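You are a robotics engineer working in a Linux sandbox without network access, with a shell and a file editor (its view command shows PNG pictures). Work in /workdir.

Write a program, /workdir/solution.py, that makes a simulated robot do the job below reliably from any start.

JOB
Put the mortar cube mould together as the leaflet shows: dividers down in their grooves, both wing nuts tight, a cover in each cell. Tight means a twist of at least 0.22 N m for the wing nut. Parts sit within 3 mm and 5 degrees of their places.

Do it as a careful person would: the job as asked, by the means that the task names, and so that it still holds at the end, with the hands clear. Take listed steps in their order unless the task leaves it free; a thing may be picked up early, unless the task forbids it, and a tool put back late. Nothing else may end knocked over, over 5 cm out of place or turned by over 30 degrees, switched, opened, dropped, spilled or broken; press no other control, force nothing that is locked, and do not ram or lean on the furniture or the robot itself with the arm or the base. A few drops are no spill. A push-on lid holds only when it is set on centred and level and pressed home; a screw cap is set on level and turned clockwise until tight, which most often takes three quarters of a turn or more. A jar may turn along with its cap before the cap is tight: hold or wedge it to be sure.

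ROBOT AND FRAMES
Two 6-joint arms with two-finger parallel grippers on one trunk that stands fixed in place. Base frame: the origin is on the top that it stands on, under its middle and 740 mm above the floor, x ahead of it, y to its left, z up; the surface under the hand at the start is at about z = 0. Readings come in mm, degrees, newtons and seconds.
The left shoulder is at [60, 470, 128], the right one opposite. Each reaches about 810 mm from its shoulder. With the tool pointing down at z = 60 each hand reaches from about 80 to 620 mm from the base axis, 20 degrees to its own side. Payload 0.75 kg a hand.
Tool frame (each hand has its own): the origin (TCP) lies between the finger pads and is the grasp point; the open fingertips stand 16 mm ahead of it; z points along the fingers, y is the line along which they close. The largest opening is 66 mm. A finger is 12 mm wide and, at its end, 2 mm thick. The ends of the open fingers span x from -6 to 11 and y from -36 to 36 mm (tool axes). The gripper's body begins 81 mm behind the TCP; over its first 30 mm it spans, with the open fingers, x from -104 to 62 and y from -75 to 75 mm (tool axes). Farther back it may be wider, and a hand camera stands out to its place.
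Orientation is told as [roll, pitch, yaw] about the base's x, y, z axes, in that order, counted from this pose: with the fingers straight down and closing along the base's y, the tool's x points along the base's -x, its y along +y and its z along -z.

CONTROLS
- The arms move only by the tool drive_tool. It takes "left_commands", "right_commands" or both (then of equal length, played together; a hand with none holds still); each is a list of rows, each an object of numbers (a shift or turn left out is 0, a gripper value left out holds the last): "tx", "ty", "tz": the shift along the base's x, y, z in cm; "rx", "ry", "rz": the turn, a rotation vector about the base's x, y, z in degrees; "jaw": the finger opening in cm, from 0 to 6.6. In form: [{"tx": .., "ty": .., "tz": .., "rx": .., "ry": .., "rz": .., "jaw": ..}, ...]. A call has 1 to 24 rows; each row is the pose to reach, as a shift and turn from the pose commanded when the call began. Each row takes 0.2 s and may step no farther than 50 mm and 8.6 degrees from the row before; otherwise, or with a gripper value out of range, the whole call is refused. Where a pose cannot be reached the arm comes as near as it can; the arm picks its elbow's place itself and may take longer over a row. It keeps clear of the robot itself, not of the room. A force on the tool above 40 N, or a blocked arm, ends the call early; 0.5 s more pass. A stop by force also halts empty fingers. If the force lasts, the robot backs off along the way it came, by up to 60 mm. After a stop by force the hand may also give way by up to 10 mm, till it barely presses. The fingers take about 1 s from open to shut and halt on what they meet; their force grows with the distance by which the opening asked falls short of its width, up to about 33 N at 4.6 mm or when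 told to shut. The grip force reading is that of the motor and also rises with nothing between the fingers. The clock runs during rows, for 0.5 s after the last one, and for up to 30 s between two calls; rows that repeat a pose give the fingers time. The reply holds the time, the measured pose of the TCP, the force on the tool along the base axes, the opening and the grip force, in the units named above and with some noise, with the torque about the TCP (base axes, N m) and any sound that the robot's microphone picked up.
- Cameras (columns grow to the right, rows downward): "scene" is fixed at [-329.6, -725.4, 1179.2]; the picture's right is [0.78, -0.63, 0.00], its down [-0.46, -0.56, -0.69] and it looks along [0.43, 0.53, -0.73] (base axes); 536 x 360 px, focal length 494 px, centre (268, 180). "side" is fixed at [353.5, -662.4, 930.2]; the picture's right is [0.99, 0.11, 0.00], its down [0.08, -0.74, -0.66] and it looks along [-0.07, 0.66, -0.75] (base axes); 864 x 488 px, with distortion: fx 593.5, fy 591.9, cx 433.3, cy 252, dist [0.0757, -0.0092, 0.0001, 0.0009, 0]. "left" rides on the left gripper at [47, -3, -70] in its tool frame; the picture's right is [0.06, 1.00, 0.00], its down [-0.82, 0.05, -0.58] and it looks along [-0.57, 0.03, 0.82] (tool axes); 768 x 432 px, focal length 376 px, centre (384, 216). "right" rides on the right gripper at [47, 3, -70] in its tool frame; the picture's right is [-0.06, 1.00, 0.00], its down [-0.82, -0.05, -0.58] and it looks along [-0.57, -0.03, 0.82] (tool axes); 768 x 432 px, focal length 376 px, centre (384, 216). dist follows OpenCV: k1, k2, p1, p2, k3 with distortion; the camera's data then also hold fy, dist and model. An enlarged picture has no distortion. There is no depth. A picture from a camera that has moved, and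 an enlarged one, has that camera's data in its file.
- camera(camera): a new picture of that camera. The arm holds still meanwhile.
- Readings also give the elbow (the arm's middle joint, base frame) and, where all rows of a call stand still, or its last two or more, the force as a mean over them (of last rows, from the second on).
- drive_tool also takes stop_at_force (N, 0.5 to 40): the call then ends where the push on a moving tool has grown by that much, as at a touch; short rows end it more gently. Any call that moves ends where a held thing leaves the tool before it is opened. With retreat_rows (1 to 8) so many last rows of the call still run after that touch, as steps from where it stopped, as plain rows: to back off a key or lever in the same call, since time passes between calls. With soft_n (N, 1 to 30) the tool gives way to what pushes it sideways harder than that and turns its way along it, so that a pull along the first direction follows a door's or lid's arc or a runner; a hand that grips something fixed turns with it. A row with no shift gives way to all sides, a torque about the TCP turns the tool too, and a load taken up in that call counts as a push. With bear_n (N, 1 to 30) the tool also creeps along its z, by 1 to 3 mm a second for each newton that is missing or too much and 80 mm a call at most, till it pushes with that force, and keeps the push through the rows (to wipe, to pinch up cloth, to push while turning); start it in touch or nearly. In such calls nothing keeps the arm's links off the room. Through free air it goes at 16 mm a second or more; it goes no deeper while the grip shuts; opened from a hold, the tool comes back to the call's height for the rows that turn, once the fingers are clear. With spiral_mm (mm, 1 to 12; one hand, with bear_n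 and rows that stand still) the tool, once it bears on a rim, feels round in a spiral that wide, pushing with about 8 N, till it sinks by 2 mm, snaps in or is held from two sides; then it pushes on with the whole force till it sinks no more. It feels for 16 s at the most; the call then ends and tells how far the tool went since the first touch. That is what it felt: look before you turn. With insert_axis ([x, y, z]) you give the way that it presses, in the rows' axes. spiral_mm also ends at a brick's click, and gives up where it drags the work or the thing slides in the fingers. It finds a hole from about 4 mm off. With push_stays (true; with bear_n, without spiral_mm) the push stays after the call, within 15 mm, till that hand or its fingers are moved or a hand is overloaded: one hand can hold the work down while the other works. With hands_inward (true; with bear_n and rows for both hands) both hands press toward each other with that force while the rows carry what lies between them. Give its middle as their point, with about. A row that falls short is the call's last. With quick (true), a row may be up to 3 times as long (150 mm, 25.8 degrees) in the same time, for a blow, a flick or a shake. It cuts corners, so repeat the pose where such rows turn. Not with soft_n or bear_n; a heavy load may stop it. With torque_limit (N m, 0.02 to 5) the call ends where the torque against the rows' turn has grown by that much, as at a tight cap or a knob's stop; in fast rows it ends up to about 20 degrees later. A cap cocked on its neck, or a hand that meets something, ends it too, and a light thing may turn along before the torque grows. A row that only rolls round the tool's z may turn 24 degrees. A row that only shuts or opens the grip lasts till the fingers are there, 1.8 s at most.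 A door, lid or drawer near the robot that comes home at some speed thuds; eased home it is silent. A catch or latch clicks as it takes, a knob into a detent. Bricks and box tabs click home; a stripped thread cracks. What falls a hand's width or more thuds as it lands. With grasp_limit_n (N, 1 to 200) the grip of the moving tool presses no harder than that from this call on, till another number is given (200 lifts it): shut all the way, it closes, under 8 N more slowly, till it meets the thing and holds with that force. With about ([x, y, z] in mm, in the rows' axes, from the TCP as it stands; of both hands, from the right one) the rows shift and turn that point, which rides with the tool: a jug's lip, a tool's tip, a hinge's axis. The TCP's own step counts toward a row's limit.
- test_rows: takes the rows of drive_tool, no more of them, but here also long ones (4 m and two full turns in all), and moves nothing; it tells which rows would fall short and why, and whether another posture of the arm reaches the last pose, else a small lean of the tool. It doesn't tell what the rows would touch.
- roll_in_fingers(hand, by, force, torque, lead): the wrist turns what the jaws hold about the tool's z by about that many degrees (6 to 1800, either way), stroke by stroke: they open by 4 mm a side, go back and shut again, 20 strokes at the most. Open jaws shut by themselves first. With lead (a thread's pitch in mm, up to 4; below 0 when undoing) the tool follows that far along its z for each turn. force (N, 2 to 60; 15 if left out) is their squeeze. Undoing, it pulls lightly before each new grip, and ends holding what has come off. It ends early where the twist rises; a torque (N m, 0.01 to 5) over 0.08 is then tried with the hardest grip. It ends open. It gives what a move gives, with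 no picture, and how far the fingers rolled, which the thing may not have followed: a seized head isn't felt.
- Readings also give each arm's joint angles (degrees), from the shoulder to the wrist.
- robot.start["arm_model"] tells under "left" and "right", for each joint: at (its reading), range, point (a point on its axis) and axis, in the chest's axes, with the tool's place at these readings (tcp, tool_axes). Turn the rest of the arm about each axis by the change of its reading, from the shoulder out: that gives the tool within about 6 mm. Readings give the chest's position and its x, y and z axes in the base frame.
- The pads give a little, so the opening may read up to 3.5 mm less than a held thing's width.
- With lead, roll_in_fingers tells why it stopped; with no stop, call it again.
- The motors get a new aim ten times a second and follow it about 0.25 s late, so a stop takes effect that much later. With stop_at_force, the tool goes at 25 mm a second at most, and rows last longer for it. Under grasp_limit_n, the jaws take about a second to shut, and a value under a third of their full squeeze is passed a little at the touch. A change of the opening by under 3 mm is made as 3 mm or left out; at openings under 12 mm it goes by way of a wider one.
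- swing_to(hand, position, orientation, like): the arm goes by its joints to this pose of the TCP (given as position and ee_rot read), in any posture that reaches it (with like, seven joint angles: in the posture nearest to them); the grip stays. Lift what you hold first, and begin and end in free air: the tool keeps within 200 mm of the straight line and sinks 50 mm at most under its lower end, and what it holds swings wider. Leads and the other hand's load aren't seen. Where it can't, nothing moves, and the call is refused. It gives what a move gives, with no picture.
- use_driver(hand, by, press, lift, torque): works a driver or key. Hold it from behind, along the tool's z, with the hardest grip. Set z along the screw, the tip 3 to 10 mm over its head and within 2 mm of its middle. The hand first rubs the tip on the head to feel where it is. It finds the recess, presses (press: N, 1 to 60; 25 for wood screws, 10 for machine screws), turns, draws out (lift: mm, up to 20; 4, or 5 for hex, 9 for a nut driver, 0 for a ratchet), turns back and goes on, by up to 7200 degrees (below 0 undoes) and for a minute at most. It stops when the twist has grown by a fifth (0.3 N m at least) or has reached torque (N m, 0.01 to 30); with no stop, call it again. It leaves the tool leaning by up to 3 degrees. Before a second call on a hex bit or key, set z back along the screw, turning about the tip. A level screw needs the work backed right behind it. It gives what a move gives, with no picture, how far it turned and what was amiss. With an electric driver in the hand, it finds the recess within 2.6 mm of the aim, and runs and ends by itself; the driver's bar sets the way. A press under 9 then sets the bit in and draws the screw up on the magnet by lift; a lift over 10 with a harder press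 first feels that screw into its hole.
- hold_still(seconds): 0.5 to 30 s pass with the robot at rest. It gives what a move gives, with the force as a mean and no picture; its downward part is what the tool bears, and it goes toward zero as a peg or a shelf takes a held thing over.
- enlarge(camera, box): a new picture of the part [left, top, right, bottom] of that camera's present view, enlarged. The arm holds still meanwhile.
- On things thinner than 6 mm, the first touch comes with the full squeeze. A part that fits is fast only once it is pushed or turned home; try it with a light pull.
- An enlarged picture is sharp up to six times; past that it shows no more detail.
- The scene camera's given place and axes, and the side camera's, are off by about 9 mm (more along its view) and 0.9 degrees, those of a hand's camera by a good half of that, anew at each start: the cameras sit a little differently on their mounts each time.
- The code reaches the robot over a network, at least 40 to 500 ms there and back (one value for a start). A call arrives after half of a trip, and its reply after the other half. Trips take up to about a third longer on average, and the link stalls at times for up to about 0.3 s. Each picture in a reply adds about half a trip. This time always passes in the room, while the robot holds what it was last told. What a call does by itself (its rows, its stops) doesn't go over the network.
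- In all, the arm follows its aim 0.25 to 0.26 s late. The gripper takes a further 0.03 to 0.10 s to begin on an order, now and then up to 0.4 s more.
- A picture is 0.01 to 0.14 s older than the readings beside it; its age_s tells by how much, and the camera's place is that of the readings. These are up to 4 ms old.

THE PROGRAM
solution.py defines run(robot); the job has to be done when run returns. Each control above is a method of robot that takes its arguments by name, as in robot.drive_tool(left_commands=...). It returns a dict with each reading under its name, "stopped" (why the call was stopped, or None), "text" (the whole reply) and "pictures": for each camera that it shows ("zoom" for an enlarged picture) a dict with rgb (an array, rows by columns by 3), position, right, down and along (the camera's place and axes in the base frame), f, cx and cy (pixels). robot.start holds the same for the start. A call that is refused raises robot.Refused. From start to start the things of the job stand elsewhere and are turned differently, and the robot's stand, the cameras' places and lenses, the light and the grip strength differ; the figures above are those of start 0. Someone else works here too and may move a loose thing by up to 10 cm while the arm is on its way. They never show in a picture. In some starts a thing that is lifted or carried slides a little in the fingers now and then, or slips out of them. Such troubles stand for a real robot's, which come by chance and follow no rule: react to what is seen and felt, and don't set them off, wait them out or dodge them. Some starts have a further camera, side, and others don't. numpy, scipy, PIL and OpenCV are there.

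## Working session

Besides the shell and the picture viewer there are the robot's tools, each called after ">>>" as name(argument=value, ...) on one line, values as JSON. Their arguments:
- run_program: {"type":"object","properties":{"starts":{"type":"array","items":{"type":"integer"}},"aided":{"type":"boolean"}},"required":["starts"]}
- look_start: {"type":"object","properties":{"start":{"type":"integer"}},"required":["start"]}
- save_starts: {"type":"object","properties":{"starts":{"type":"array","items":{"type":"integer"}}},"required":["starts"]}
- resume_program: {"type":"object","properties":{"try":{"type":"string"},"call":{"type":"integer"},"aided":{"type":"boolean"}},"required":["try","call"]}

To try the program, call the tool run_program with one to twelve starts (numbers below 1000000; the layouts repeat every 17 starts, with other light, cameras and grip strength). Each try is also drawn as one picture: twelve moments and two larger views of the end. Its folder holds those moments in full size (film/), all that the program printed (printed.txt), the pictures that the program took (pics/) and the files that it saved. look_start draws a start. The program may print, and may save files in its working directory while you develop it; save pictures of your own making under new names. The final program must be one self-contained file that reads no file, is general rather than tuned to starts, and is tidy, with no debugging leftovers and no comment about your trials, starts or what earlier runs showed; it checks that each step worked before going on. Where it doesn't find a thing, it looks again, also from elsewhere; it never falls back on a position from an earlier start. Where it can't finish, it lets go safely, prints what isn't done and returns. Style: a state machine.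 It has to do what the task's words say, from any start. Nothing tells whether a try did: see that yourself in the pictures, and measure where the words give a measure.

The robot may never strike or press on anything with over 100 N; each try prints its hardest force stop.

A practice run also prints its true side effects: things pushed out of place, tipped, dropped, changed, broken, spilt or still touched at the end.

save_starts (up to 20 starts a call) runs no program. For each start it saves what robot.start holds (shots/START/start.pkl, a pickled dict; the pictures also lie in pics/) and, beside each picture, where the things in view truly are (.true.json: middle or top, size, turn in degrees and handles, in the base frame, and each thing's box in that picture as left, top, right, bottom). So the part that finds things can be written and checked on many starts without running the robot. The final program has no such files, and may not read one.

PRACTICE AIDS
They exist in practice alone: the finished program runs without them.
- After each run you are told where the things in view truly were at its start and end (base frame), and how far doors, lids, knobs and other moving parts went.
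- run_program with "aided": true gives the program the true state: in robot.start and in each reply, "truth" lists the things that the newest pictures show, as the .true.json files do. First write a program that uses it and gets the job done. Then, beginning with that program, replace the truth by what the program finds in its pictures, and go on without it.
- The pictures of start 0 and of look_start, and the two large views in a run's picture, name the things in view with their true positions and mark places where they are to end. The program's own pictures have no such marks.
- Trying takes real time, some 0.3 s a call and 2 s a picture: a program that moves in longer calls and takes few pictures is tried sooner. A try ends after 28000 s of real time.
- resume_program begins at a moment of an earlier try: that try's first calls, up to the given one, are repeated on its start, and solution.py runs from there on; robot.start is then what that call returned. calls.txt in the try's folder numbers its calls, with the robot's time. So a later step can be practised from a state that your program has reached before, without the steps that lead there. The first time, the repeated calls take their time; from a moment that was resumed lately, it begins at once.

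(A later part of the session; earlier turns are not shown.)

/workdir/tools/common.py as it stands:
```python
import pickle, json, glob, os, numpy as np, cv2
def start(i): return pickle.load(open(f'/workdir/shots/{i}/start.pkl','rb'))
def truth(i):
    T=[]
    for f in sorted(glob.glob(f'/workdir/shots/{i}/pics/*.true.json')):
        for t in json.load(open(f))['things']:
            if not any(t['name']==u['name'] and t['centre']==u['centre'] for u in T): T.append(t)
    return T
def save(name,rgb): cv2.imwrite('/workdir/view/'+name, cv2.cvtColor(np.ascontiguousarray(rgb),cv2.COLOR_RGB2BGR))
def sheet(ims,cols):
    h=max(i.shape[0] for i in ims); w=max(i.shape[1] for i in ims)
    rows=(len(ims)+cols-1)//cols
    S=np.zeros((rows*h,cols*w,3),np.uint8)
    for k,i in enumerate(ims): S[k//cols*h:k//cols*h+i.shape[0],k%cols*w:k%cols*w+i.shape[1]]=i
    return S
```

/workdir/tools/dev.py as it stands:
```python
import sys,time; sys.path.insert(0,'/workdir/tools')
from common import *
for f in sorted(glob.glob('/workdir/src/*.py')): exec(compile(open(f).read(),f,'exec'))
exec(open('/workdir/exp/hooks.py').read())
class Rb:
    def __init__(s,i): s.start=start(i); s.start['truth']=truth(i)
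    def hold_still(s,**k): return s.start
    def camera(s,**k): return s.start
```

```bash
cd /workdir; cat src/h_wrench.py src/i_job.py
```

```text
# ---------------------------------------------------------------- turning a wing nut


class Wrench:
    """Open fingers that stand astride a nut's wings and turn it by rolling, half a turn for each stroke."""

    GAP, PLAY, LIFT = 29.0, 55.0, 28.0
    TIGHT = 0.5
    ROLL = np.eye(6)[5]

    def __init__(self, bench, nut):
        self.bench, self.nut, self.turned = bench, nut, 0.0
        self.stud = nut.seat.poses[0, :2, 3]
        self.place(yaw_of(nut.pose.T))
        self.arm, self.axis, self.low, self.high = self.stance()

    def place(self, yaw):
        """Put the nut on its stud, as far down as it has been turned."""
        z, plate = max(THREAD_TOP - self.turned / 360 * PITCH, SPACER_TOP), self.bench.plate.pose
        self.nut.put(plate.T @ flat(*self.stud, yaw, z), (0.2, 0.2, 0.5, 0, 0, 10), plate)

    def hands(self, arm, axis, rolls, lift):
        """The hand's poses at these readings of its last joint, so many mm above the wings' middle."""
        across = unit(np.cross(axis, X))
        R = np.c_[np.cross(across, axis), across, axis] @ spin(Z, [0, 180])
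        q = arm.joints(frame(self.nut.T[:3, 3] + Z * (17 + lift) - 8 * axis, R)).mean(0)
        return arm.pose_at(q + np.multiply.outer(np.asarray(rolls) - q[5], self.ROLL))

    def hand(self, roll, lift=0.0):
        return self.hands(self.arm, self.axis, roll, lift)

    def stance(self):
        """The arm, the tool's axis and the span of rolls that leave the most room."""
        terrain, rolls, stances = self.bench.terrain(but=self.nut), np.arange(-162.0, 163, 6), []
        axes = [-Z] + [spin(way, tilt) @ -Z for tilt in (7, 14, 21, 28) for way in spin(Z, np.arange(0, 360, 30)) @ X]
        for arm, axis in itertools.product(self.bench.arms, axes):
            hands = np.array([self.hands(arm, axis, rolls, lift) for lift in (SPACER_TOP - THREAD_TOP, self.LIFT)])
            strain = arm.strain(arm.joints(hands) * (1 - self.ROLL)).max()
            if np.isfinite(strain):
                fingers, palm = terrain.hand_room(hands, self.GAP)
                runs, count = ndimage.label(((fingers > 1) & (palm > 10)).all(0))
                span = max((rolls[runs == k + 1] for k in range(count)), key=len, default=[0])
                if np.ptp(span) >= 215:
                    cost = (angle(axis, -Z) / 15) ** 2 + 2 * strain + (360 - np.ptp(span)) / 100
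                    stances.append((cost, arm, axis, max(span[0], span[-1] - 300), span[-1]))
        if not stances:
            raise Trouble("no room to turn a wing nut")
        return min(stances, key=lambda stance: stance[0])[1:]

    def square(self):
        """The roll at which the wings run midway between the fingers, and the roll to come down at."""
        rolls = self.low - 35 + np.arange(0, 180, 2)
        roll = rolls[np.argmin(np.abs(self.hand(rolls)[:, :3, 1] @ self.nut.T[:3, 0]))]
        return roll, max(roll + 15, self.low)

    def stroke(self, by=180.0):
        """Turn the nut on by up to so many degrees. True once it is tight."""
        bench, arm, nut = self.bench, self.arm, self.nut
        bench.travel(arm, self.hand(self.square()[1], self.LIFT), self.GAP)
        bench.look(arm, nut, (0.4, 0.4, 1, 0, 0, 12))
        if nut.lost or norm(nut.pose.T[:2, 3] - self.stud) > 3:
            raise Trouble("a wing nut is not seen on its stud")
        self.place(yaw_of(nut.pose.T))
        square, entry = self.square()
        if abs(entry - arm.q[5]) > 40:
            bench.travel(arm, self.hand(entry, self.LIFT))
        arm.slide(self.hand(entry, 20), 60)
        arm.settle(self.hand(entry, 20), 1.2, 2)
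        arm.slide(self.hand(entry), 50)
        if arm.miss(self.hand(entry))[0][2] < -4:
            raise Trouble("the fingers came down on a wing")
        tight = self.roll(min(square + self.PLAY + by, self.high))
        turned = max(arm.q[5] - square - self.PLAY, 0)
        self.turned += turned
        self.place(yaw_of(nut.pose.T) - turned)
        arm.send([arm.aim - 20 * self.ROLL])
        arm.slide(self.hand(arm.q[5], self.LIFT), 100)
        return tight

    def roll(self, end):
        """Roll on to this reading of the last joint, by small steps where it goes hard. True where the nut holds."""
        arm, easy = self.arm, 3
        for _ in range(60):
            if easy >= 3:
                easy, aim = 0, arm.aim + (end - arm.q[5]) * self.ROLL
                if arm.send([aim], expect_stop=True, torque_limit=0.3) and arm.twist < 0.3:
                    break
            arm.send([arm.aim + 3 * self.ROLL])
            arm.wait()
            easy = easy + 1 if arm.twist < 0.2 else 0
            if arm.twist > self.TIGHT:
                return True
            if arm.q[5] > end:
                break
        return False

# ---------------------------------------------------------------- the job


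class State(Enum):
    SURVEY = auto()
    CALIBRATE = auto()
    CHOOSE = auto()
    SEEK = auto()
    REACH = auto()
    GRASP = auto()
    CARRY = auto()
    SET_DOWN = auto()
    INSERT = auto()
    RELEASE = auto()
    TIGHTEN = auto()
    RECOVER = auto()
    INSPECT = auto()
    DONE = auto()


class Job:
    """The state machine. Each state is the method of its name, which gives the next state."""

    PATIENCE = 12
    RUN_DOWN = 1750.0
    HOLD_DOUBT = np.array([1, 0.7, 1, 1.2, 2, 1.2])

    def __init__(self, robot):
        self.robot, self.bench = robot, Bench(robot)
        self.steps = leaflet_steps(self.bench.plate)
        self.move, self.wrenches, self.tightened = None, {}, 0
        self.setbacks, self.failed, self.sought = 0, [], []
        self.surveyed = self.inspected = False

    def run(self):
        state = State.SURVEY
        while state is not State.DONE:
            try:
                state = getattr(self, state.name.lower())()
            except (Trouble, self.robot.Refused) as trouble:
                print("%s: %s" % (state.name.lower(), trouble))
                self.setbacks += 1
                state = State.RECOVER if self.setbacks < self.PATIENCE + 5 else State.DONE
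        self.finish()

    @property
    def open_seats(self):
        """The empty seats of the first step that has any."""
        return next((empty for step in self.steps if (empty := self.empty(step))), [])

    def empty(self, seats):
        return [seat for seat in seats if not any(part.seat is seat for part in self.bench.kit)]

    @property
    def tight(self):
        return self.tightened == 3

    def progress(self):
        self.setbacks, self.failed, self.sought = 0, [], []

    def survey(self):
        """Find the kit with the scene camera."""
        bench = self.bench
        for arm in bench.arms:
            arm.find_camera()
        bench.park()
        view = bench.overview()
        for _ in range(2):
            bench.find_leaflet(view)
            bench.discover(view, far=True)
            bench.align_scene([view], free=True)
        self.surveyed = True
        return State.CHOOSE

    def calibrate(self):
        """Learn where a hand truly is from looks at the kit in many postures."""
        bench = self.bench
        arm = next(arm for arm in bench.arms if not arm.calibration.ready)
        plate = np.array([330.0, 80, 0]) if bench.plate.lost else bench.plate.T[:3, 3]
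        side = np.array([360, 100 + 290 * arm.side, 0])
        for share, roll, distance in ((0, 0, 330), (0.5, -50, 330), (1, 0, 330), (0, 70, 280), (1, 140, 280),
                                      (0, -70, 260), (1, -130, 260)):
            if bench.gaze([arm], plate + share * (side - plate), roll, distance):
                view = bench.look(arm)
                if arm.calibration.sightings:
                    bench.discover(view)
        if not arm.calibration.ready:
            raise Trouble("the %s hand's pictures do not fit the kit" % arm.name)
        bench.park()
        bench.align_scene([bench.scene_view(plate, zoom) for zoom in (2.5, 5)], free=False)
        return State.CHOOSE

    def choose(self):
        """Decide what is to be done next."""
        bench, seats = self.bench, self.open_seats
        if self.setbacks >= self.PATIENCE:
            return State.DONE
        if not self.surveyed:
            return State.SURVEY
        if not all(arm.calibration.ready for arm in bench.arms):
            return State.CALIBRATE
        if any(part not in self.sought for part in bench.missing()):
            return State.SEEK
        if not seats:
            return State.DONE if self.inspected else State.INSPECT
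        if seats[0].shape is COVER and not self.tight:
            return State.TIGHTEN
        parts = [p for p in bench.all(seats[0].shape) if not (p.seat or p.lost or bench.plate.lost)]
        self.sought = self.sought if parts else []
        self.plan([Planner(bench, part) for part in parts], seats)
        return State.REACH

    def plan(self, planners, seats):
        """Take the cheapest Move that is in reach; one that has failed counts as dearer."""
        def cost(move):
            return move.cost + 2 * sum(move.arm is old.arm and move.part is old.part
                                       and angle(move.grip.T[:3, 1], old.grip.T[:3, 1]) < 20 for old in self.failed)

        for relay in (False, True):
            moves = sorted((move for planner in planners for move in planner.moves(seats, relay)), key=cost)
            for move in moves[:30]:
                if (relay or cost(move) < 8) and move.in_reach(self.bench):
                    self.move = move
                    return
        raise Trouble("no way is found to take a %s to its place" % (seats or [self.move.part])[0].shape.name)

    def seek(self):
        """Look for lost parts: where they were, with the scene camera, and then all over the table."""
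        bench = self.bench

        def look_at(point, roll=0, distance=330):
            arms = sorted(bench.arms, key=lambda arm: norm(point - arm.shoulder))
            if bench.missing() and (arm := bench.gaze(arms, point, roll, distance)):
                bench.discover(bench.look(arm))

        for part in bench.missing():
            if part.lost and part.T[0, 3] < 1000:
                look_at(part.T[:3, 3] * [1, 1, 0], 0, 280)
        if bench.missing():
            bench.park()
            bench.discover(bench.overview(), far=True)
        for roll, y, x in itertools.product((0, 70, -70), (-220, 0, 220, 440), (200, 440)):
            look_at(np.array([x, y, 0.0]), roll)
        self.sought = bench.missing()
        return State.CHOOSE

    def reach(self):
        """Bring the open hand before the part and look at it from there."""
        bench, move = self.bench, self.move
        before = move.part.T
        bench.travel(move.arm, move.taking(APPROACH), move.grip.opening)
        view = bench.look(move.arm, move.part, move.part.doubt(1.5, 1.5))
        if move.part.lost:
            bench.discover(view)
            raise Trouble("the %s is not where it was" % move.part.shape.name)
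        off = step_between(before, move.part.T)
        if norm(off[:3]) > 5 or norm(off[3:]) > 6:
            raise Trouble("the %s has moved a little" % move.part.shape.name)
        return State.GRASP

    def grasp(self):
        """Shut the fingers on the part and lift it."""
        move = self.move
        arm, part = move.arm, move.part
        self.failed.append(move)
        arm.slide(move.taking(12), 100)
        arm.settle(move.taking(12), 1.2, 2)
        arm.slide(move.taking(), 50)
        arm.settle(move.taking(), 1.5, 2)
        if norm(arm.miss(move.taking())[0]) > 4:
            raise Trouble("the fingers do not get round the %s" % part.shape.name)
        arm.grip(0)
        arm.wait()
        if not arm.grips(move.grip.width):
            raise Trouble("the fingers have missed the %s" % part.shape.name)
        self.failed.pop()
        lift = 60 if part.on is self.bench.plate.pose else 25
        arm.held = part
        if self.wrenches.pop(part, None):
            self.tightened = 0
        part.put(arm.T @ inv(move.grip.T), 2 * self.HOLD_DOUBT, arm.hand, inv(move.grip.T @ frame(PAD)))
        arm.slide(shifted(arm.T, Z * lift), 60)
        return State.CARRY

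    def watch(self, planned=True):
        """See how the part sits in the hand; it has to sit much as the Move was planned for."""
        move = self.move
        doubt = np.maximum(move.part.pose.doubt, self.HOLD_DOUBT * (1 if planned else 2))
        self.bench.look(move.arm, move.part, doubt, scene=True)
        if move.part.lost or not move.arm.grips(move.grip.width):
            raise Trouble("the %s is not seen in the hand" % move.part.shape.name)
        off = step_between(move.grip.T, move.hold)
        if planned and max(norm(off[:3]), norm(off[3:])) > 8:
            raise Trouble("the %s has slid in the fingers" % move.part.shape.name)

    def carry(self):
        """Plan anew from the hold that the hand has got, and bring the part over its place."""
        bench = self.bench
        self.watch(planned=False)
        down = self.setbacks >= self.PATIENCE or sum(old.part is self.move.part for old in self.failed) % 3 == 2
        self.plan([Planner(bench, self.move.part, self.move)], [] if down else self.open_seats)
        move = self.move
        bench.travel(move.arm, move.setting(move.seat.depth + 12))
        self.watch(planned=bool(move.seat.on))
        return State.INSERT if move.seat.on else State.SET_DOWN

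    def set_down(self):
        """Stand the part on the table, to take it anew from there."""
        move = self.move
        move.arm.slide(move.setting(-3), 25, relax=False, free=False)
        return State.RELEASE

    def insert(self):
        """Lower the part into its seat, and feel round where it stays up."""
        move = self.move
        for aside in 1.2 * np.array([(0, 0), (0, 0), (1, 0), (-1, 0), (0, 1), (0, -1)]):
            self.line_up(aside)
            if self.lower(aside):
                return State.RELEASE
        self.failed.append(move)
        raise Trouble("the %s does not go down" % move.part.shape.name)

    def line_up(self, aside):
        """Bring the part just over its seat. The joints are most exact in small steps that go on the same way."""
        move = self.move
        for within in (0.9, 1.0, 1.2, 1.5):
            for height in (11, 7.5, 4.5, 2):
                move.arm.slide(move.setting(move.seat.depth + height, aside), 30, relax=False)
                if height == 7.5:
                    self.watch()
            twist = np.radians(wrap(yaw_of(move.part.T) - yaw_of(move.place))) * move.part.shape.radius
            if np.hypot(norm(move.off[:2] - aside), twist) < within:
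                return

    def lower(self, aside):
        """Go down by stages for as long as the part follows. True when it is seen to be home."""
        move = self.move
        home = move.grip.early
        for height in [*np.arange(move.seat.depth - 7, home + 2, -16), home - 4, home - 6]:
            move.arm.slide(move.setting(height, aside), 20, relax=False, free=False)
            self.watch()
            if move.off[2] > max(height, home) + 4.5 or angle(move.part.T[:3, 2], Z) > 5:
                return False
            if height < home and move.off[2] < home + 2:
                return True
        return False

    def release(self):
        """Let go, back off and see whether the part sits right."""
        bench, move = self.bench, self.move
        arm, part, seat = move.arm, move.part, move.seat
        arm.relax()
        arm.grip(move.grip.opening)
        arm.held = None
        if seat.on:
            part.put(move.place, (1, 1, 1.5, 1.2, 1.2, 1.5), seat.on)
        else:
            part.lay(move.place, 3, 4)
        arm.slide(arm.T @ frame(-Z * APPROACH), 60)
        bench.look(arm, part, part.pose.sigma, scene=bool(seat.on))
        if not seat.on:
            self.setbacks += 1
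        elif seat.takes(part):
            print("a %s is in place" % part.shape.name)
            self.progress()
        else:
            self.failed.append(move)
            raise Trouble("the %s does not sit right" % part.shape.name)
        return State.CHOOSE

    def tighten(self):
        """One stroke at a nut. The collar rocks, so the first nut is run down before either is made tight."""
        for nut in self.bench.all(NUT):
            self.wrenches[nut] = self.wrenches.get(nut) or Wrench(self.bench, nut)
        first, second = self.wrenches.values()
        if first.turned < self.RUN_DOWN - 20 and not self.tightened:
            if first.stroke(min(self.RUN_DOWN - first.turned, 180)):
                first.turned = self.RUN_DOWN
            return State.CHOOSE
        wrench = (second, first, second)[self.tightened]
        if wrench.stroke():
            print("a wing nut is tight after %.1f turns" % (wrench.turned / 360))
            self.tightened += 1
            self.progress()
        elif wrench.turned > 2 * self.RUN_DOWN:
            raise Trouble("a wing nut does not get tight")
        return State.CHOOSE

    def recover(self):
        """Get the hands free after a trouble, and go on with the part if it is still held."""
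        bench, move = self.bench, self.move
        for arm in bench.arms:
            arm.wait()
            if arm.held and arm.grips(move.grip.width):
                bench.mark(arm.held, False)
                over = move.seat.depth + 12 - move.off[2] if norm(move.off[:2]) < 30 else 0
                arm.slide(shifted(arm.T, Z * max(over, 8)), 40)
                return State.CARRY
            if arm.held:
                arm.held.lay(arm.held.T, 5, 5)
                bench.mark(arm.held, True)
                arm.held = None
            if arm.jaw == 0:
                arm.grip(move.grip.opening)
            if min(bench.terrain().hand_room(arm.T, arm.gap)) < 12:
                arm.slide(arm.T @ frame(-Z * 35), 60)
        return State.CHOOSE

    def inspect(self):
        """Look at the covers once more, now that all is together."""
        bench = self.bench
        arm = bench.gaze(bench.arms, bench.plate.T[:3, 3] + Z * WALL_TOP, 0, 240)
        for cover in bench.all(COVER) if arm else ():
            seat = cover.seat
            bench.look(arm, cover, (1, 1, 1.5, 1.2, 1.2, 1.5), scene=True)
            if not seat.takes(cover):
                raise Trouble("a cover does not sit right")
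        self.inspected = True
        return State.CHOOSE

    def finish(self):
        """Let go of what is held, take the hands away and tell what is left."""
        try:
            for arm in self.bench.arms:
                if arm.held:
                    arm.slide(shifted(arm.T, -Z * arm.held.T[2, 3]), 25, free=False, expect_stop=True, stop_at_force=12)
                    arm.grip(self.move.grip.opening)
                    arm.held = None
                    arm.slide(shifted(arm.T, Z * 60), 60)
            self.bench.park()
        except (Trouble, self.robot.Refused) as trouble:
            print("finish: %s" % trouble)
        left = [seat.shape.name for step in self.steps for seat in self.empty(step)]
        left += [] if self.tight else ["tightening the wing nuts"]
        print("Not done: " + ", ".join(left) if left else "The mould is together.")


def run(robot):
    Job(robot).run()
```

```bash
cd /workdir; cat src/c_vision.py src/c_vision_find.py
```

```text
# ---------------------------------------------------------------- fitting shapes to pictures


class Pose:
    """A rigid transform that a fit may change; sigma is its doubt in its own axes (mm, degrees)."""

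    def __init__(self, T, sigma):
        self.expect(T, sigma)

    def expect(self, T, sigma):
        self.T, self.prior = T.copy(), T.copy()
        sigma = np.asarray(sigma, float)
        self.sigma = np.repeat(sigma, 3) if len(sigma) == 2 else sigma
        self.spread = np.diag(self.sigma ** 2)

    @property
    def doubt(self):
        return np.sqrt(np.diag(self.spread))


def flatly(shift, twist):
    """The doubt of a thing that stands on something level."""
    return np.array([shift, shift, 0, 0, 0, twist])


def chained(chain):
    T = np.eye(4)
    for link in chain:
        T = T @ (link.T if isinstance(link, Pose) else link)
    return T


class Body:
    """A shape at the end of a chain of transforms."""

    def __init__(self, shape, *chain):
        self.shape, self.chain = shape, chain

    @property
    def T(self):
        return chained(self.chain)

    @property
    def middle(self):
        return carry(self.T, self.shape.middle)

    def distance(self, other):
        return min(a.shape.distance(carry(inv(a.T) @ b.T, b.shape.skin)) for a, b in ((self, other), (other, self)))


def paints(rgb):
    """How much each colour looks like each kind of surface, from 0 to 1."""
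    r, g, b = np.moveaxis(np.asarray(rgb, np.float32) + 3, -1, 0)
    warm, yellow, blue = np.log(r / g), np.log(g / b), np.log(b / r)

    def above(value, limit, width):
        return np.clip((value - limit) / width + 0.5, 0, 1)

    return {
        "orange": above(warm, 0.36, 0.16),
        "brass": np.maximum(above(yellow, 0.55, 0.3) * above(-warm, -0.52, 0.2), above(g, 200, 40)),
        "wood": above(-blue, 0.3, 0.2) * above(-warm, -0.55, 0.2),
        "blue": above(blue, 0.3, 0.2),
        "grey": above(-np.abs(blue), -0.45, 0.2),
        "dark": above(-np.abs(blue), -0.3, 0.2) * above(-g, -130, 60),
        "white": above(-np.abs(blue), -0.45, 0.2) * above(g, 90, 40),
    }


class View:
    """One picture, the chain that leads to its camera, and what stands in it."""

    def __init__(self, picture, *chain):
        rgb = picture["rgb"]
        self.f, self.centre = picture["f"], np.array([picture["cx"], picture["cy"]]) - 0.5
        if np.any(picture.get("dist", 0)):
            lens = np.array([[self.f, 0, self.centre[0]], [0, picture.get("fy", self.f), self.centre[1]], [0, 0, 1]])
            plain = lens.copy()
            plain[1, 1] = self.f
            rgb = cv2.undistort(rgb, lens, np.asarray(picture["dist"], float), None, plain)
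        self.rgb, self.chain = rgb, chain
        self.size = np.array(rgb.shape[1::-1])
        self.bodies, self.screens = [], []
        self._levels = {}

    @property
    def T(self):
        return chained(self.chain)

    def level(self, step):
        """The picture, smoothed for reading it at steps of so many pixels."""
        if step not in self._levels:
            self._levels[step] = cv2.GaussianBlur(self.rgb.astype(np.float32), (0, 0), 0.6 * step)
        return self._levels[step]

    def project(self, points):
        local = carry(inv(self.T), points)
        depth = np.maximum(local[..., 2], 1e-3)
        return self.centre + self.f * local[..., :2] / depth[..., None], depth

    def inside(self, pixels, margin=2):
        return np.all((pixels > margin) & (pixels < self.size - 1 - margin), -1)

    def hidden(self, points, paint=None):
        """Which points lie behind something, or behind something of this paint."""
        eye, hidden = self.T[:3, 3], np.zeros(len(points), bool)
        for body in self.bodies + self.screens:
            if paint in (None, body.shape.paint):
                back = inv(body.T)
                hidden |= body.shape.hides(carry(back, points), carry(back, eye))
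        return hidden

    def read(self, pixels, step=1):
        pixels = pixels.astype(np.float32)
        return cv2.remap(self.level(step), pixels[..., 0], pixels[..., 1], cv2.INTER_LINEAR,
                         borderMode=cv2.BORDER_REPLICATE)


def camera_frame(picture):
    R = np.array([picture["right"], picture["down"], picture["along"]], float).T
    u, _, v = np.linalg.svd(R)
    return frame(picture["position"], u @ v)


class Edges:
    """The edge samples of one body that one view should show, and what it shows near them."""

    PEAKS = 4

    def __init__(self, view, body, spacing=5.0):
        self.view, self.body = view, body
        T, camera = body.T, view.T
        eye = carry(inv(T), camera[:3, 3])
        s, run = body.shape.edges_for(eye)
        ray = unit(eye - s[:, 0])
        front = np.einsum("nkj,nj->nk", s[:, 2:4], ray) > 0.03
        pixels, depth = view.project(carry(T, s[:, 0]))
        tangent = view.project(carry(T, s[:, 0] + 0.1 * s[:, 1]))[0] - pixels
        keep = front.any(1) & (depth > 15) & view.inside(pixels) & (norm(np.cross(s[:, 1], ray), axis=1) > 0.2)
        stride = norm(np.diff(pixels, axis=0, prepend=pixels[:1]), axis=1).clip(0, spacing)
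        keep &= np.diff(np.floor(np.cumsum(stride) / spacing + 1e-6), prepend=-1) > 0
        index = np.flatnonzero(keep)
        if len(index):
            lifted = s[index, 0] + 0.15 * unit(s[index, 2] + s[index, 3]) + 0.6 * ray[index]
            index = index[~view.hidden(carry(T, lifted))]
        self.index, self.local, self.run = index, s[index, 0], run[index]
        self.pixels, self.scale = pixels[index], view.f / depth[index]
        self.tangent = unit(tangent[index])
        self.normal = self.tangent[:, ::-1] * [-1, 1]
        reach = [np.sum((view.project(carry(T, self.local + 0.1 * s[index, k]))[0] - self.pixels) * self.normal, 1)
                 for k in (4, 5)]
        self.painted = [np.any([front[index, k] & (side * reach[k] > 0) for k in (0, 1)], 0) for side in (-1, 1)]

    def __len__(self):
        return len(self.index)

    def offsets(self):
        """How far each sample has moved across its edge since it was laid out, in pixels."""
        return np.sum((self.view.project(carry(self.body.T, self.local))[0] - self.pixels) * self.normal, 1)

    def slopes(self, columns, count):
        """Change of those offsets with each free number of the poses."""
        points, camera = carry(self.body.T, self.local), self.view.T
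        local = carry(inv(camera), points)
        g = np.c_[self.normal, -np.sum(self.normal * local[:, :2], 1) / local[:, 2]]
        g = (g * (self.view.f / local[:, 2:])) @ camera[:3, :3].T
        J = np.zeros((len(self), count))
        for chain, sign in ((self.body.chain, 1), (self.view.chain, -1)):
            for k, link in enumerate(chain):
                if isinstance(link, Pose) and link in columns:
                    W = chained(chain[:k + 1])
                    block = np.c_[g @ W[:3, :3], np.radians(np.cross(points - W[:3, 3], g) @ W[:3, :3])]
                    J[:, columns[link]] += sign * block[:, link.sigma > 0]
        return J

    def search(self, reach):
        """Find the colour steps within reach pixels across each sample."""
        self.step = step = int(np.clip(2 ** np.ceil(np.log2(max(reach / 24, 1))), 1, 8))
        half = int(reach / step) + 4
        across = np.arange(-half, half + 1) * step
        line = self.pixels[:, None] + across[:, None] * self.normal[:, None]
        colour = np.mean([self.view.read(line + t * step * self.tangent[:, None], step) for t in (-1.6, 0, 1.6)], 0)
        level = np.sqrt(colour + 10)
        change = np.zeros(colour.shape[:2])
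        change[:, 1:-1] = norm(level[:, 2:] - level[:, :-2], axis=2)
        change[~self.view.inside(line, 0)] = 0
        strength = change ** 2 / (change ** 2 + 0.6 ** 2)
        paint = paints(colour)[self.body.shape.paint]
        for side, painted in zip((2, -2), self.painted):
            strength[painted] *= 0.15 + 0.85 * np.roll(paint[painted], side, 1)
        left, right = np.roll(change, 1, 1), np.roll(change, -1, 1)
        strength[(change <= left) | (change < right) | (change < 0.15)] = 0
        strength[:, :2] = strength[:, -2:] = 0
        place = across + step * 0.5 * (right - left) / np.maximum(2 * change - left - right, 1e-6)
        best = np.argsort(-strength * (1 - 0.3 * np.abs(across) / across[-1]), 1)[:, :self.PEAKS]
        self.strength = np.take_along_axis(strength, best, 1)
        self.found = np.where(self.strength > 0, np.take_along_axis(place, best, 1), 1e3)
        self.tolerance = np.hypot(0.7 * step, 0.2 * self.scale)
        shared = np.bincount(self.run)[self.run]
        self.weight = 1 / ((0.4 * step) ** 2 + shared * ((0.2 * step) ** 2 + (0.08 * self.scale) ** 2))

    def matches(self):
        """For each sample, from 0 to 1, how well the picture shows an edge where it now lies."""
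        miss = (self.found - self.offsets()[:, None]) / (1.5 * self.tolerance[:, None])
        return (np.minimum(self.strength * 1.6, 1) * np.exp(-0.5 * miss ** 2)).max(1)

    def faint(self):
        """Which samples have the same paint on both sides, so that they may well not show."""
        camera, faint = self.view.T, np.ones(len(self), bool)
        for side in (-1, 1):
            beside = self.pixels + side * self.normal * (1 + self.scale[:, None])
            rays = np.c_[(beside - self.view.centre) / self.view.f, np.ones(len(self))]
            faint &= self.view.hidden(carry(camera, rays * (self.view.f / self.scale[:, None] + 80)), self.body.shape.paint)
        return faint


class Fit:
    """Moves the given poses till the edges of the views' bodies lie on the pictures' edges."""

    random = np.random.default_rng(0)

    def __init__(self, views, poses, rounds=3, spacing=5.0, reach=90):
        self.columns, self.count = {}, 0
        for pose in poses:
            free = int(np.sum(pose.sigma > 0))
            self.columns[pose] = slice(self.count, self.count + free)
            self.count += free
        self.sigma = np.concatenate([p.sigma[p.sigma > 0] for p in poses] + [[]])
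        spread = np.diag(self.sigma ** 2)
        for k in range(rounds):
            self.edges = [e for v in views for b in v.bodies if len(e := Edges(v, b, spacing))]
            if not self.edges:
                return
            J = [e.slopes(self.columns, self.count) for e in self.edges]
            doubts = [np.sqrt(np.einsum("ij,ij->i", j @ spread, j)) for j in J]
            for e, doubt in zip(self.edges, doubts):
                e.search(np.clip(2.5 * np.percentile(doubt, 80) + 0.6 * e.scale.mean(), 5, reach))
            if self.count:
                covariance = self._solve(np.vstack(J), np.concatenate(doubts), spread, 24 if k == 0 else 6)
                spread = 0.02 * spread + 9 * covariance
        for pose, columns in self.columns.items():
            pose.spread = np.zeros((6, 6))
            pose.spread[np.ix_(pose.sigma > 0, pose.sigma > 0)] = covariance[columns, columns]

    def _solve(self, J, doubt, spread, tries):
        found, strength, tolerance, weight = (
            np.concatenate([getattr(e, name) for e in self.edges])
            for name in ("found", "strength", "tolerance", "weight"))
        away = np.concatenate([step_between(p.prior, p.T)[p.sigma > 0] for p in self.columns])
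        prior = self.sigma ** -2
        worth = 0.25 * np.sqrt(np.minimum(weight * tolerance ** 2, 1))

        def likeness(steps, width):
            miss = (found - (steps @ J.T)[..., None]) / width[:, None]
            return strength * np.exp(-0.5 * np.minimum(miss * miss, 60))

        def score(steps, width):
            return 4 * likeness(steps, width).max(-1) @ worth - 0.5 * (away + steps) ** 2 @ prior

        def improve(steps, width):
            like = likeness(steps, width)
            total = like.sum(-1)
            aim = (like * found).sum(-1) / np.maximum(total, 1e-12)
            w = weight * (tolerance / width) ** 2 * total / (total + 0.25)
            H = np.array([(J.T * row) @ J for row in w]) + np.diag(prior)
            return np.linalg.solve(H, ((w * aim) @ J - prior * away)[..., None])[..., 0], H

        root = np.linalg.cholesky(spread + 1e-12 * np.eye(self.count))
        draws = self.random.standard_normal((12 * tries, self.count)) @ root.T
        draws = draws[np.argsort(-score(draws, np.hypot(tolerance, 0.3 * doubt)))[:tries]]
        steps = np.vstack([np.zeros(self.count), draws])
        for part in (0.5, 0.35, 0.25, 0.17, 0.11, 0.07, 0.04, 0.02):
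            steps = improve(steps, np.hypot(tolerance, part * doubt))[0]
        steps = np.vstack([np.zeros(self.count), steps])
        steps = steps[np.argsort(-score(steps, 1.5 * tolerance))[:3]]
        for part in (1.5, 1.2, 1, 1, 1):
            steps, H = improve(steps, part * tolerance)
        best = np.argmax(score(steps, tolerance))
        for pose, columns in self.columns.items():
            step = np.zeros(6)
            step[pose.sigma > 0] = steps[best, columns]
            pose.T = nudge(pose.T, step)
        return np.linalg.inv(H[best])

    def support(self, bodies=None):
        """The share of the edges, of all bodies or of these, that the pictures confirm, and their length in mm."""
        chosen = [e for e in self.edges if bodies is None or e.body in bodies]
        if not chosen:
            return 0.0, 0.0
        length, match, faint = np.concatenate([(5 / e.scale, e.matches(), e.faint()) for e in chosen], 1)
        return float(np.average(match, weights=1 - 0.7 * faint * (1 - match))), float(length.sum())

# ---------------------------------------------------------------- finding things in a picture


class Pattern:
    """The level upper edges of a thing at rest, with a spot of its paint inside each.

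    Its members are shapes with their poses; it looks the same after a turn by period degrees.
    """

    MARKS = 70

    def __init__(self, members, period):
        self.members, marks = members, []
        for shape, T in members:
            s = shape.samples @ T[:3, :3].T
            s[:, 0] += T[:3, 3]
            for face in (0, 1):
                upper = s[(s[:, 2 + face, 2] > 0.4) & (np.abs(s[:, 1, 2]) < 0.4)]
                hidden = [np.any([other.hides(carry(inv(W), upper[:, 0] + Z), carry(inv(W), 5000 * (Z + side)))
                                  for other, W in members], 0) for side in (0 * Z, X, -X, Y, -Y)]
                upper = upper[np.sum(hidden, 0) + hidden[0] < 2]
                marks += [(p, np.degrees(np.arctan2(t[1], t[0])), p + 2.5 * inward, shape.paint)
                          for p, t, inward in upper[:, [0, 1, 4 + face]]]
        self.marks = [marks[k] for k in np.linspace(0, len(marks) - 1, self.MARKS).astype(int)]
        self.radius = max(norm(mark[0][:2]) for mark in self.marks)
        self.yaws = np.linspace(0, period, int(np.radians(period) * self.radius / 4) + 1, endpoint=False)


class Search:
    """Slides patterns over one view, which it lays flat at the height of each edge."""

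    CELL, BORDER, WAYS, UNSEEN = 2.0, 135, 12, 30
    # From and to, relative to the table's colour: the logarithms of brightness, red by blue, and red by green.
    TOPS = {"grey": ((0.2, 9), (-0.45, -0.12), (-9, 9)), "dark": ((-9, 0.15), (-0.42, -0.14), (-9, 9)),
            "blue": ((-9, 9), (-9, -0.48), (-9, 9)), "orange": ((-9, 9), (0.4, 9), (0.24, 9)),
            "brass": ((-9, 9), (0.2, 9), (-9, 0.22)), "wood": ((-9, 9), (0.12, 0.55), (-9, 0.22)),
            "white": ((0.4, 9), (-0.4, 0.05), (-9, 9))}

    def __init__(self, view, low, high):
        self.view, self.low = copy.copy(view), np.array(low, float)
        self.view.screens = []
        self.size = ((np.array(high) - low) / self.CELL).astype(int) + 1
        self.filled, self.layers = np.zeros(view.size[::-1], np.uint8), {}
        for body in view.bodies + view.screens:
            self.cover(body)
        colour, seen = self.flattened(0)
        inner = (slice(self.BORDER, -self.BORDER),) * 2
        self.table = np.median(np.log(colour[inner][seen[inner]] + 3), 0) if seen[inner].any() else np.zeros(3)

    def cover(self, body):
        """Note in each pixel up to what height a known body hides things."""
        self.view.screens.append(body)
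        for solid in body.shape.solids:
            points = carry(body.T, solid.skin(60))
            pixels, depth = self.view.project(points)
            if np.sum(depth > 10) > 2:
                outline, top = cv2.convexHull(pixels[depth > 10].astype(np.int32)), min(points[:, 2].max() + 10, 255)
                self.filled = np.maximum(self.filled, cv2.fillConvexPoly(0 * self.filled, outline, int(top)))
        self.layers = {}

    def flattened(self, height):
        """The picture as a map of the level at this height, and where that map tells something."""
        view = self.view
        level = np.c_[X * self.CELL, Y * self.CELL, [*(self.low - self.BORDER * self.CELL), height]]
        level[:, 2] -= view.T[:3, 3]
        H = np.c_[X * view.f, Y * view.f, [*view.centre, 1]] @ view.T[:3, :3].T @ level
        size = tuple(map(int, self.size + 2 * self.BORDER))
        colour, free = (cv2.warpPerspective(image, H, size, flags=cv2.INTER_LINEAR | cv2.WARP_INVERSE_MAP)
                        for image in (view.level(1), np.uint8(255) * (self.filled <= min(height, 254))))
        ahead = H[2, 0] * np.arange(size[0]) + H[2, 1] * np.arange(size[1])[:, None] + H[2, 2] > 20
        return colour, cv2.erode(np.uint8(ahead & (free > 200)), np.ones((3, 3))) > 0

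    def layer(self, height, kind):
        """From 0 to 100, over a level: an edge that runs in the way with this number, or this paint."""
        height = 2 * round(height / 2)
        if height not in self.layers:
            colour, seen = self.flattened(height)
            dx, dy = (cv2.Sobel(np.sqrt(colour + 10), -1, *way, scale=0.25) for way in ((1, 0), (0, 1)))
            xx, xy, yy = (np.einsum("ijk,ijk->ij", a, b) for a, b in ((dx, dx), (dx, dy), (dy, dy)))
            r, g, b = np.moveaxis(np.log(colour + 3) - np.float32(self.table), 2, 0)
            self.layers[height] = dict(seen=seen, slopes=(xx, xy, yy), tints=((r + g + b) / 3, r - b, r - g))
        layers = self.layers[height]
        if kind not in layers:
            if kind in self.TOPS:
                like = np.prod([np.clip(np.minimum(tint - low, high - tint) / 0.1 + 0.5, 0, 1)
                                for tint, (low, high) in zip(layers["tints"], self.TOPS[kind])], 0)
            else:
                (xx, xy, yy), (c, s) = layers["slopes"], map(float, spin(Z, kind * 180 / self.WAYS)[:2, 0])
                across = (s * s * xx - 2 * s * c * xy + c * c * yy) / (xx + yy + 1e-6)
                like = np.square(np.square(np.square(across))) * (xx + yy) / (xx + yy + 0.3)
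            like = cv2.dilate(np.uint8(100 * like * layers["seen"]), np.ones((3, 3)))
            layers[kind] = np.maximum(like, np.uint8(self.UNSEEN) * ~layers["seen"]).astype(np.uint16)
        return layers[kind]

    def scores(self, pattern, yaw):
        """For every place: how well the edges agree, times how well the paint does."""
        R, (width, height) = spin(Z, yaw), self.size
        sums = np.zeros((2, height, width), np.uint16)
        for point, way, spot, paint in pattern.marks:
            for total, p, kind in zip(sums, (point, spot), (round((way + yaw) / 180 * self.WAYS) % self.WAYS, paint)):
                column, row = np.round((R @ p)[:2] / self.CELL).astype(int) + self.BORDER
                total += self.layer(p[2], kind)[row:row + height, column:column + width]
        return cv2.blur(np.float32(sums[0]) * sums[1], (3, 3)) / (100 * pattern.MARKS) ** 2

    def guesses(self, pattern, count):
        """The best few poses of a pattern, with their scores."""
        peaks, chosen = [], []
        for yaw in pattern.yaws:
            scores = self.scores(pattern, yaw)
            for _ in range(4):
                _, score, _, place = cv2.minMaxLoc(scores)
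                peaks.append((score, yaw, self.low + self.CELL * np.array(place)))
                cv2.circle(scores, place, 10, 0, -1)
        for score, yaw, place in sorted(peaks, key=lambda peak: -peak[0]):
            if score > 0.35 and all(norm(place - p) > 20 or abs(wrap(yaw - a)) > 25 for _, a, p in chosen):
                chosen.append((score, yaw, place))
        return [(score, flat(*place, yaw)) for score, yaw, place in chosen[:count]]

    def finds(self, pattern, count):
        """Those guesses that all the edges of the thing bear out, with the weight of their evidence."""
        finds = []
        for score, T in self.guesses(pattern, count):
            pose = Pose(T, flatly(2.5, 130 / pattern.radius * (len(pattern.yaws) > 1)))
            self.view.bodies = [Body(shape, pose, W) for shape, W in pattern.members]
            support, length = Fit([self.view], [pose]).support()
            if support > 0.52 and score * support ** 2 > 0.2:
                finds.append(((support - 0.5) * length, pose.T))
        return finds
```

```bash
cd /workdir; cat exp/hooks.py exp/dbg.py; ls tools exp; cat tools/sh.py tools/t20.py
```

```text
import pickle, time
np.set_printoptions(precision=2,suppress=True,linewidth=200)
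KIND={'mould plate':PLATE,'mould wall':WALL,'divider':DIVIDER,'filling collar':COLLAR,'spacer':SPACER,'wing nut':NUT,'cell cover':COVER,'slotted block':RACK}
def draw(fit,view,k=1):
    im=(255*(view.rgb/255.)**0.75).astype(np.uint8); im=cv2.resize(im,None,fx=k,fy=k,interpolation=cv2.INTER_CUBIC)
    for e in fit.edges:
        if e.view is view:
            p=view.project(carry(e.body.T,e.local))[0]
            for (u,v),m in zip(p,e.matches()): cv2.circle(im,(int((u+.5)*k*16-8),int((v+.5)*k*16-8)),14,(0,255,0) if m>.4 else (255,0,0),-1,cv2.LINE_AA,4)
    return im
def true_T(t):
    x,y,z=t['centre']
    if t['name']=='wing nut' and t['tilt']>45: return flat(x,y,t['yaw'],z)@frame(R=turn(X*90))@frame((0,0,-12))
    return flat(x,y,t['yaw'],t['foot_top_z'][0])
#HOOKS
COUNT=[0]; LOG=[]; CAMS={}
def snap(tag,fit,views=None):
    for v in views or {id(e.view):e.view for e in fit.edges}.values():
        COUNT[0]+=1; cv2.imwrite('%03d_%s.jpg'%(COUNT[0],tag),draw(fit,v)[...,::-1])
def raw(robot,cam,tag,box=None):
    r=robot.enlarge(camera=cam,box=[float(b) for b in box]) if box is not None else robot.camera(camera=cam)
    p=list(r['pictures'].values())[0]; COUNT[0]+=1; cv2.imwrite('%03d_%s.jpg'%(COUNT[0],tag),(255*(p['rgb'][...,::-1]/255.)**.75).astype(np.uint8)); return p
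def peek(robot,P,tag,k=6,cam='side'):
    c=CAMS.get(cam) or CAMS.setdefault(cam,robot.camera(camera=cam)['pictures'][cam]); d=np.array(P)-c['position']; z=d@c['along']; h,w=c['rgb'].shape[:2]
    u=np.clip(c['cx']+c['f']*(d@c['right'])/z,w/k/2,w-w/k/2); v=np.clip(c['cy']+c['f']*(d@c['down'])/z,h/k/2,h-h/k/2)
    return raw(robot,cam,tag,[u-w/k/2,v-h/k/2,u+w/k/2,v+h/k/2])
def from_truth(b,robot):
    for t in robot.start['truth']:
        if t['name'] in KIND:
            s=KIND[t['name']]; b.parts.append(Part(s,true_T(t),flatly(.5,.5),LYING if s is NUT and t['tilt']>45 else np.eye(4)))
    D=b.all(DIVIDER)
    if not b.all(RACK) and len(D)==4:
        c=np.mean([d.T[:3,3] for d in D],0); b.parts.append(Part(RACK,flat(c[0],c[1],yaw_of(D[0].T)),flatly(.5,.5)))
    b.fixtures+=[Body(LEAFLET,flat(540,100,0)),Body(block_shape((150,-1000,0),(560,-322,60)),np.eye(4)),Body(block_shape((-120,max(590,max(carry(p.T,p.shape.points)[:,1].max() for p in b.parts)+15),0),(900,900,900)),np.eye(4))]
def calibrate(b,arms=None):
    plate=b.all(PLATE)[0].T[:3,3]
    for arm in arms or b.arms:
        f=b.find_camera(arm); print(arm.name,'mount',step_between(arm.mount.prior,arm.mount.T),arm.mount.doubt,np.array(f.support()))
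        side=np.array([330,380,0.]) if arm.side>0 else np.array([350,-200,0.])
        for point,roll,dist,tilt in ((side,0,330,0),((plate+side)/2,-50,330,0),(plate,0,300,0),(plate,70,280,20),(side,140,280,0),(plate,-70,260,20),(side,-130,260,0)):
            T=b.gaze(arm,point,roll,dist,tilt)
            if arm.room(arm.joints(T))<0: print('skip'); continue
            b.travel(arm,T); t=time.time(); before=arm.T; f=b.look(arm,rounds=4)
            print(arm.name,'miss',step_between(T,before),'fix',step_between(before,arm.T),np.array(f.support()),'%.1fs'%(time.time()-t))
        b.park(arm)
SHAPES={s.name:s for s in KIND.values()}
def state(b):
    return dict(arms=[(a.calibration.errors,a.calibration.spread,a.calibration.sightings,a.mount.T,a.aim,a.jaw) for a in b.arms],over=b.overhead.T,
      parts=[(p.shape.name,p.T,p.rest,p.fitted) for p in b.parts])
def restore(b,s):
    for a,(e,sp,si,m,aim,jaw) in zip(b.arms,s['arms']):
        a.calibration.errors,a.calibration.spread,a.calibration.sightings=e,sp,si; a.mount.T=m; a.aim=aim; a.jaw=jaw; a.hand.T=a.T
    b.overhead.T=s['over']
    for n,T,rest,fitted in s['parts']:
        b.parts.append(Part(SHAPES[n],T,flatly(.5,.5),rest)); b.parts[-1].fitted=fitted
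    pl=b.all(PLATE)[0]
    for p in b.parts:
        if p.fitted: p.put(p.T,(.3,.3),pl.pose)
def keep(view):
    LOG.append(dict(pic=dict(rgb=view.rgb,f=view.f,cx=view.centre[0]+.5,cy=view.centre[1]+.5),T=view.T,bodies=[(x.shape.name,x.T) for x in view.bodies],screens=[(x.shape.name,x.T) for x in view.screens]))
import sys, traceback
LOGF=open('log.txt','w',buffering=1); NOW=dict(t=0,n=0,truth=None,fit=None)
def log(*a): print('%4d %6.1f'%(NOW['n'],NOW['t']),*a,file=LOGF)
_print=print
def print(*a,**k):
    if 'file' in k: return _print(*a,**k)
    log('**',*a)
    NOW['said']=NOW.get('said',0)+(not str(a[0]).startswith('a '))
    if not str(a[0]).startswith('a ') and (NOW['said']<6 or str(a[0])[:3] in('The','Not')): _print('%d'%NOW['t'],str(a[0])[:60])
def v(x,n=1): return '['+' '.join('%.*f'%(n,a) for a in np.ravel(x))+']'
class Spy:
    def __init__(s,r): s.r=r; s.Refused=r.Refused; s.start=r.start
    def __getattr__(s,name):
        def f(**k):
            NOW['n']+=1
            r=getattr(s.r,name)(**k); NOW['t']=r.get('time_s',NOW['t'])
            if r.get('truth'): NOW['truth']=r['truth']
            if r['stopped']: log('STOP',name,r['stopped'])
            if name=='test_rows' and 'short' in r['text']: log('   test',r['text'][:200])
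            extra=[l for l in r['text'].split('\n') if not re.match(r'(left_|right_|chest|time_s|left joints|right joints)',l)]
            extra=[l for l in extra if not l.startswith('stop')]
            if name in('drive_tool','hold_still') and extra: log('   text',extra)
            return r
        return f
_fit=Fit.__init__
def fit_init(self,*a,**k):
    _fit(self,*a,**k); NOW['fit']=self; NOW['fits']=NOW.get('fits',0)+1
Fit.__init__=fit_init
def true_of(part):
    c=carry(part.T,part.shape.middle); L=[t for t in NOW['truth'] or () if KIND.get(t['name']) is part.shape]
    if not L: return ''
    t=min(L,key=lambda t:norm(c-t['centre'])); return 'truth %s yaw %s tilt %s (me %s %.0f)'%(t['centre'],t.get('yaw'),t.get('tilt'),v(c,0),yaw_of(part.T))
_look=Bench.look
def look(self,arm,part=None,doubt=None,scene=False):
    h=arm.T; was=part.pose.T if part else None; NOW['fits']=0; lost={p:p.lost for p in self.kit}; t0=time.process_time()
    view=_look(self,arm,part,doubt,scene); f=NOW['fit']
    snap(NOW['state'],f,[view]+[x for x in {id(e.view):e.view for e in f.edges}.values() if x is not view])
    s='  look#%d x%d %s hand %s sup %s %.1fs'%(COUNT[0],NOW['fits'],arm.name[0],v(step_between(h,arm.T)),v(f.support(),2),time.process_time()-t0)
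    if part: s+=' | %s %s sup %s gap %.1f %s'%(part.shape.name,v(step_between(was,part.pose.T)),v(f.support([part]),2),arm.gap,true_of(part))
    log(s)
    for p in self.kit:
        if p.lost!=lost[p]: log('   LOST' if p.lost else '   BACK',p.shape.name,v(p.T[:3,3],0),v(f.support(self.group(p)),2))
    return view
Bench.look=look
_disc=Bench.discover
def discover(self,view,far=False):
    m=self.missing(); t0=time.process_time(); _disc(self,view,far)
    if m:
        log('  discover %.1fs'%(time.process_time()-t0),[(p.shape.name,v(p.T[:3,3],0)) for p in m if not p.lost],'missing',[p.shape.name for p in self.missing()],v(self.leaflet.T[:2,3],0) if far and self.leaflet else '')
        if far: view.bodies=[p for p in self.kit if not p.lost]; snap('far',Fit([view],[],1),[view])
Bench.discover=discover
_al=Bench.align_scene
def align(self,views,free):
    T=self.overhead.T; _al(self,views,free); log('  scene',v(step_between(T,self.overhead.T),2),v(NOW['fit'].support(),2))
Bench.align_scene=align
_plan=Job.plan
def plan(self,*a):
    t0=time.process_time(); _plan(self,*a); m=self.move
    log('  plan %s %s at %s -> %s %s tilt %.0f/%.0f q3 %.0f/%.0f cost %.1f early %d %.1fs'%(m.part.shape.name,m.arm.name,v(m.part.T[:3,3],0),'seat' if m.seat.on else 'SPOT',v(m.place[:3,3],0),angle(m.taking()[:3,2],-Z),angle(m.setting(0)[:3,2],-Z),m.arm.joints(m.taking())[2],m.arm.joints(m.setting(0))[2],m.cost,m.grip.early,time.process_time()-t0))
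Job.plan=plan
_lower=Job.lower
def lower(self,aside):
    log('  entry',v(step_between(self.move.place,self.move.part.T))); r=_lower(self,aside); log('  lower',r,v(step_between(self.move.place,self.move.part.T)),'F',v(self.move.arm.force)); return r
Job.lower=lower
_slide=Arm.slide
def slide(self,T,*a,**k):
    q0,g=self.q,self.joints(T); _slide(self,T,*a,**k)
    if NOW['state']=='insert': log('     slide',v(-self.miss(T)[0]),'dq',v(g-q0,2),'err',v(self.q-g,2),'F',v(self.force,0),'' if k.get('free',True) else 'push')
Arm.slide=slide
_takes=Seat.takes
def takes(self,part):
    T=part.T; r=_takes(self,part); log('  takes',r,min((step_between(P,T) for P in self.places()),key=lambda o:abs(o[5])).round(1)); return r
Seat.takes=takes
_roll=Wrench.roll
def roll(self,end):
    q=self.arm.q[5]; r=_roll(self,end); log('  roll %s tilt %.0f %.0f->%.0f of %.0f twist %.2f turned %.0f'%(self.arm.name[0],angle(self.axis,-Z),q,self.arm.q[5],end,self.arm.twist,self.turned),r); return r
Wrench.roll=roll
def wrap_state(name):
    old=getattr(Job,name)
    def f(self):
        NOW['state']=name
        if name=='choose' or name=='carry':
            try:
                robot,self.robot=self.robot,None; ROB=[self.bench]+self.bench.arms
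                for o in ROB: o.robot=None
                pickle.dump(self,open('job_%04d_%s.pkl'%(NOW['n'],name),'wb')) if SAVE else 0
            finally:
                self.robot=robot
                for o in ROB: o.robot=robot
        if name!='choose': log(name.upper())
        return old(self)
    setattr(Job,name,f)
SAVE=False
for s_ in State:
    if s_ is not State.DONE: wrap_state(s_.name.lower())
def run(robot):
    try: Job(Spy(robot)).run()
    except Exception: log(traceback.format_exc()); raise
exp:
base.py
dbg.py
e1.py
e10.py
e11.py
e12.py
e13.py
e14.py
e15.py
e16.py
e2.py
e3.py
e4.py
e5.py
e6.py
e7.py
e8.py
e9.py
hooks.py
kin.py
skills.py
wr.py

tools:
common.py
data.py
dev.py
j.py
ortho.py
sh.py
shapes_dev.py
t1.py
t10.py
t11.py
t12.py
t13.py
t14.py
t15.py
t16.py
t17.py
t18.py
t19.py
t2.py
t20.py
t21.py
t22.py
t23.py
t3.py
t4.py
t5.py
t6.py
t7.py
t8.py
t9.py
import sys,glob,cv2,numpy as np
from common import sheet
run=sys.argv[1]; cols=int(sys.argv[2]); W=int(sys.argv[3]); ims=[]
for n in sys.argv[4:]:
    f=sorted(glob.glob('/workdir/runs/%s*/%03d_*.jpg'%(run,int(n))))[0]; im=cv2.imread(f); im=cv2.resize(im,(W,int(W*im.shape[0]/im.shape[1])),interpolation=cv2.INTER_AREA)
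    cv2.putText(im,f.split('/')[-1][:-4],(4,16),0,.55,(0,255,255),1); ims.append(im)
cv2.imwrite('/workdir/view/a.png',sheet(ims,cols))
from dev import *
class R3(Rb):
    Refused=KeyError
def job_for(k):
    r=R3(k); j=Job(r); b=j.bench; b.reaches=lambda *a:True
    tr=r.start['truth']; used=[]
    for t in tr:
        s=KIND.get(t['name'])
        if s and s is not DIVIDER and s is not RACK:
            p=next((p for p in b.all(s) if p.lost),None)
            if p: p.lay(true_T(t),1,1); b.mark(p,False)
    D=[t for t in tr if t['name']=='divider']; c=np.mean([t['centre'] for t in D],0)
    rack=b.all(RACK)[0]; rack.lay(flat(c[0],c[1],D[0]['yaw']),1,1); b.mark(rack,False)
    far=max(carry(p.T,p.shape.points)[:,0].max() for p in b.kit if not p.lost and -90<p.T[1,3]<300)
    b.leaflet=Body(LEAFLET,flat(max(535,far+16),100,0)); b.take_in(b.leaflet)
    return j
if __name__=='__main__':
  for k in map(int,sys.argv[1:]):
    j=job_for(k); b=j.bench; out=[]
    if b.missing(): out.append('MISSING %s'%[p.shape.name for p in b.missing()])
    try:
      while seats:=j.open_seats:
        if seats[0].shape is COVER and not j.tight:
            for n in b.all(NUT):
                w=Wrench(b,n); out.append('W%s t%.0f q%.0f span%.0f'%(w.arm.name[0],angle(w.axis,-Z),w.arm.joints(w.hand(0))[2],w.high-w.low))
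            j.tightened=3
        parts=[p for p in b.all(seats[0].shape) if not (p.seat or p.lost)]
        j.plan([Planner(b,p) for p in parts],seats); m=j.move
        q=[m.arm.joints(T)[2] for T in (m.taking(),m.setting(0))]; t=[angle(T[:3,2],-Z) for T in (m.taking(),m.setting(0))]
        if m.cost>2.5 or min(q)<50 or not m.seat.on: out.append('%s%s %s c%.1f t%.0f/%.0f q%.0f/%.0f%s'%(m.part.shape.name[:3],'' if m.seat.on else '*',m.arm.name[0],m.cost,*t,*q,' E'*bool(m.grip.early)+' L'*(not np.allclose(m.grip.T,m.grip.coming))+' N'*(m.grip.opening-m.grip.width==8)))
        if m.seat.on: m.part.put(m.place,(1,1),m.seat.on); m.seat.takes(m.part)
        else: m.part.lay(m.place,1,1)
    except Trouble as e: out.append(str(e).upper())
    print(k,' | '.join(out))
```

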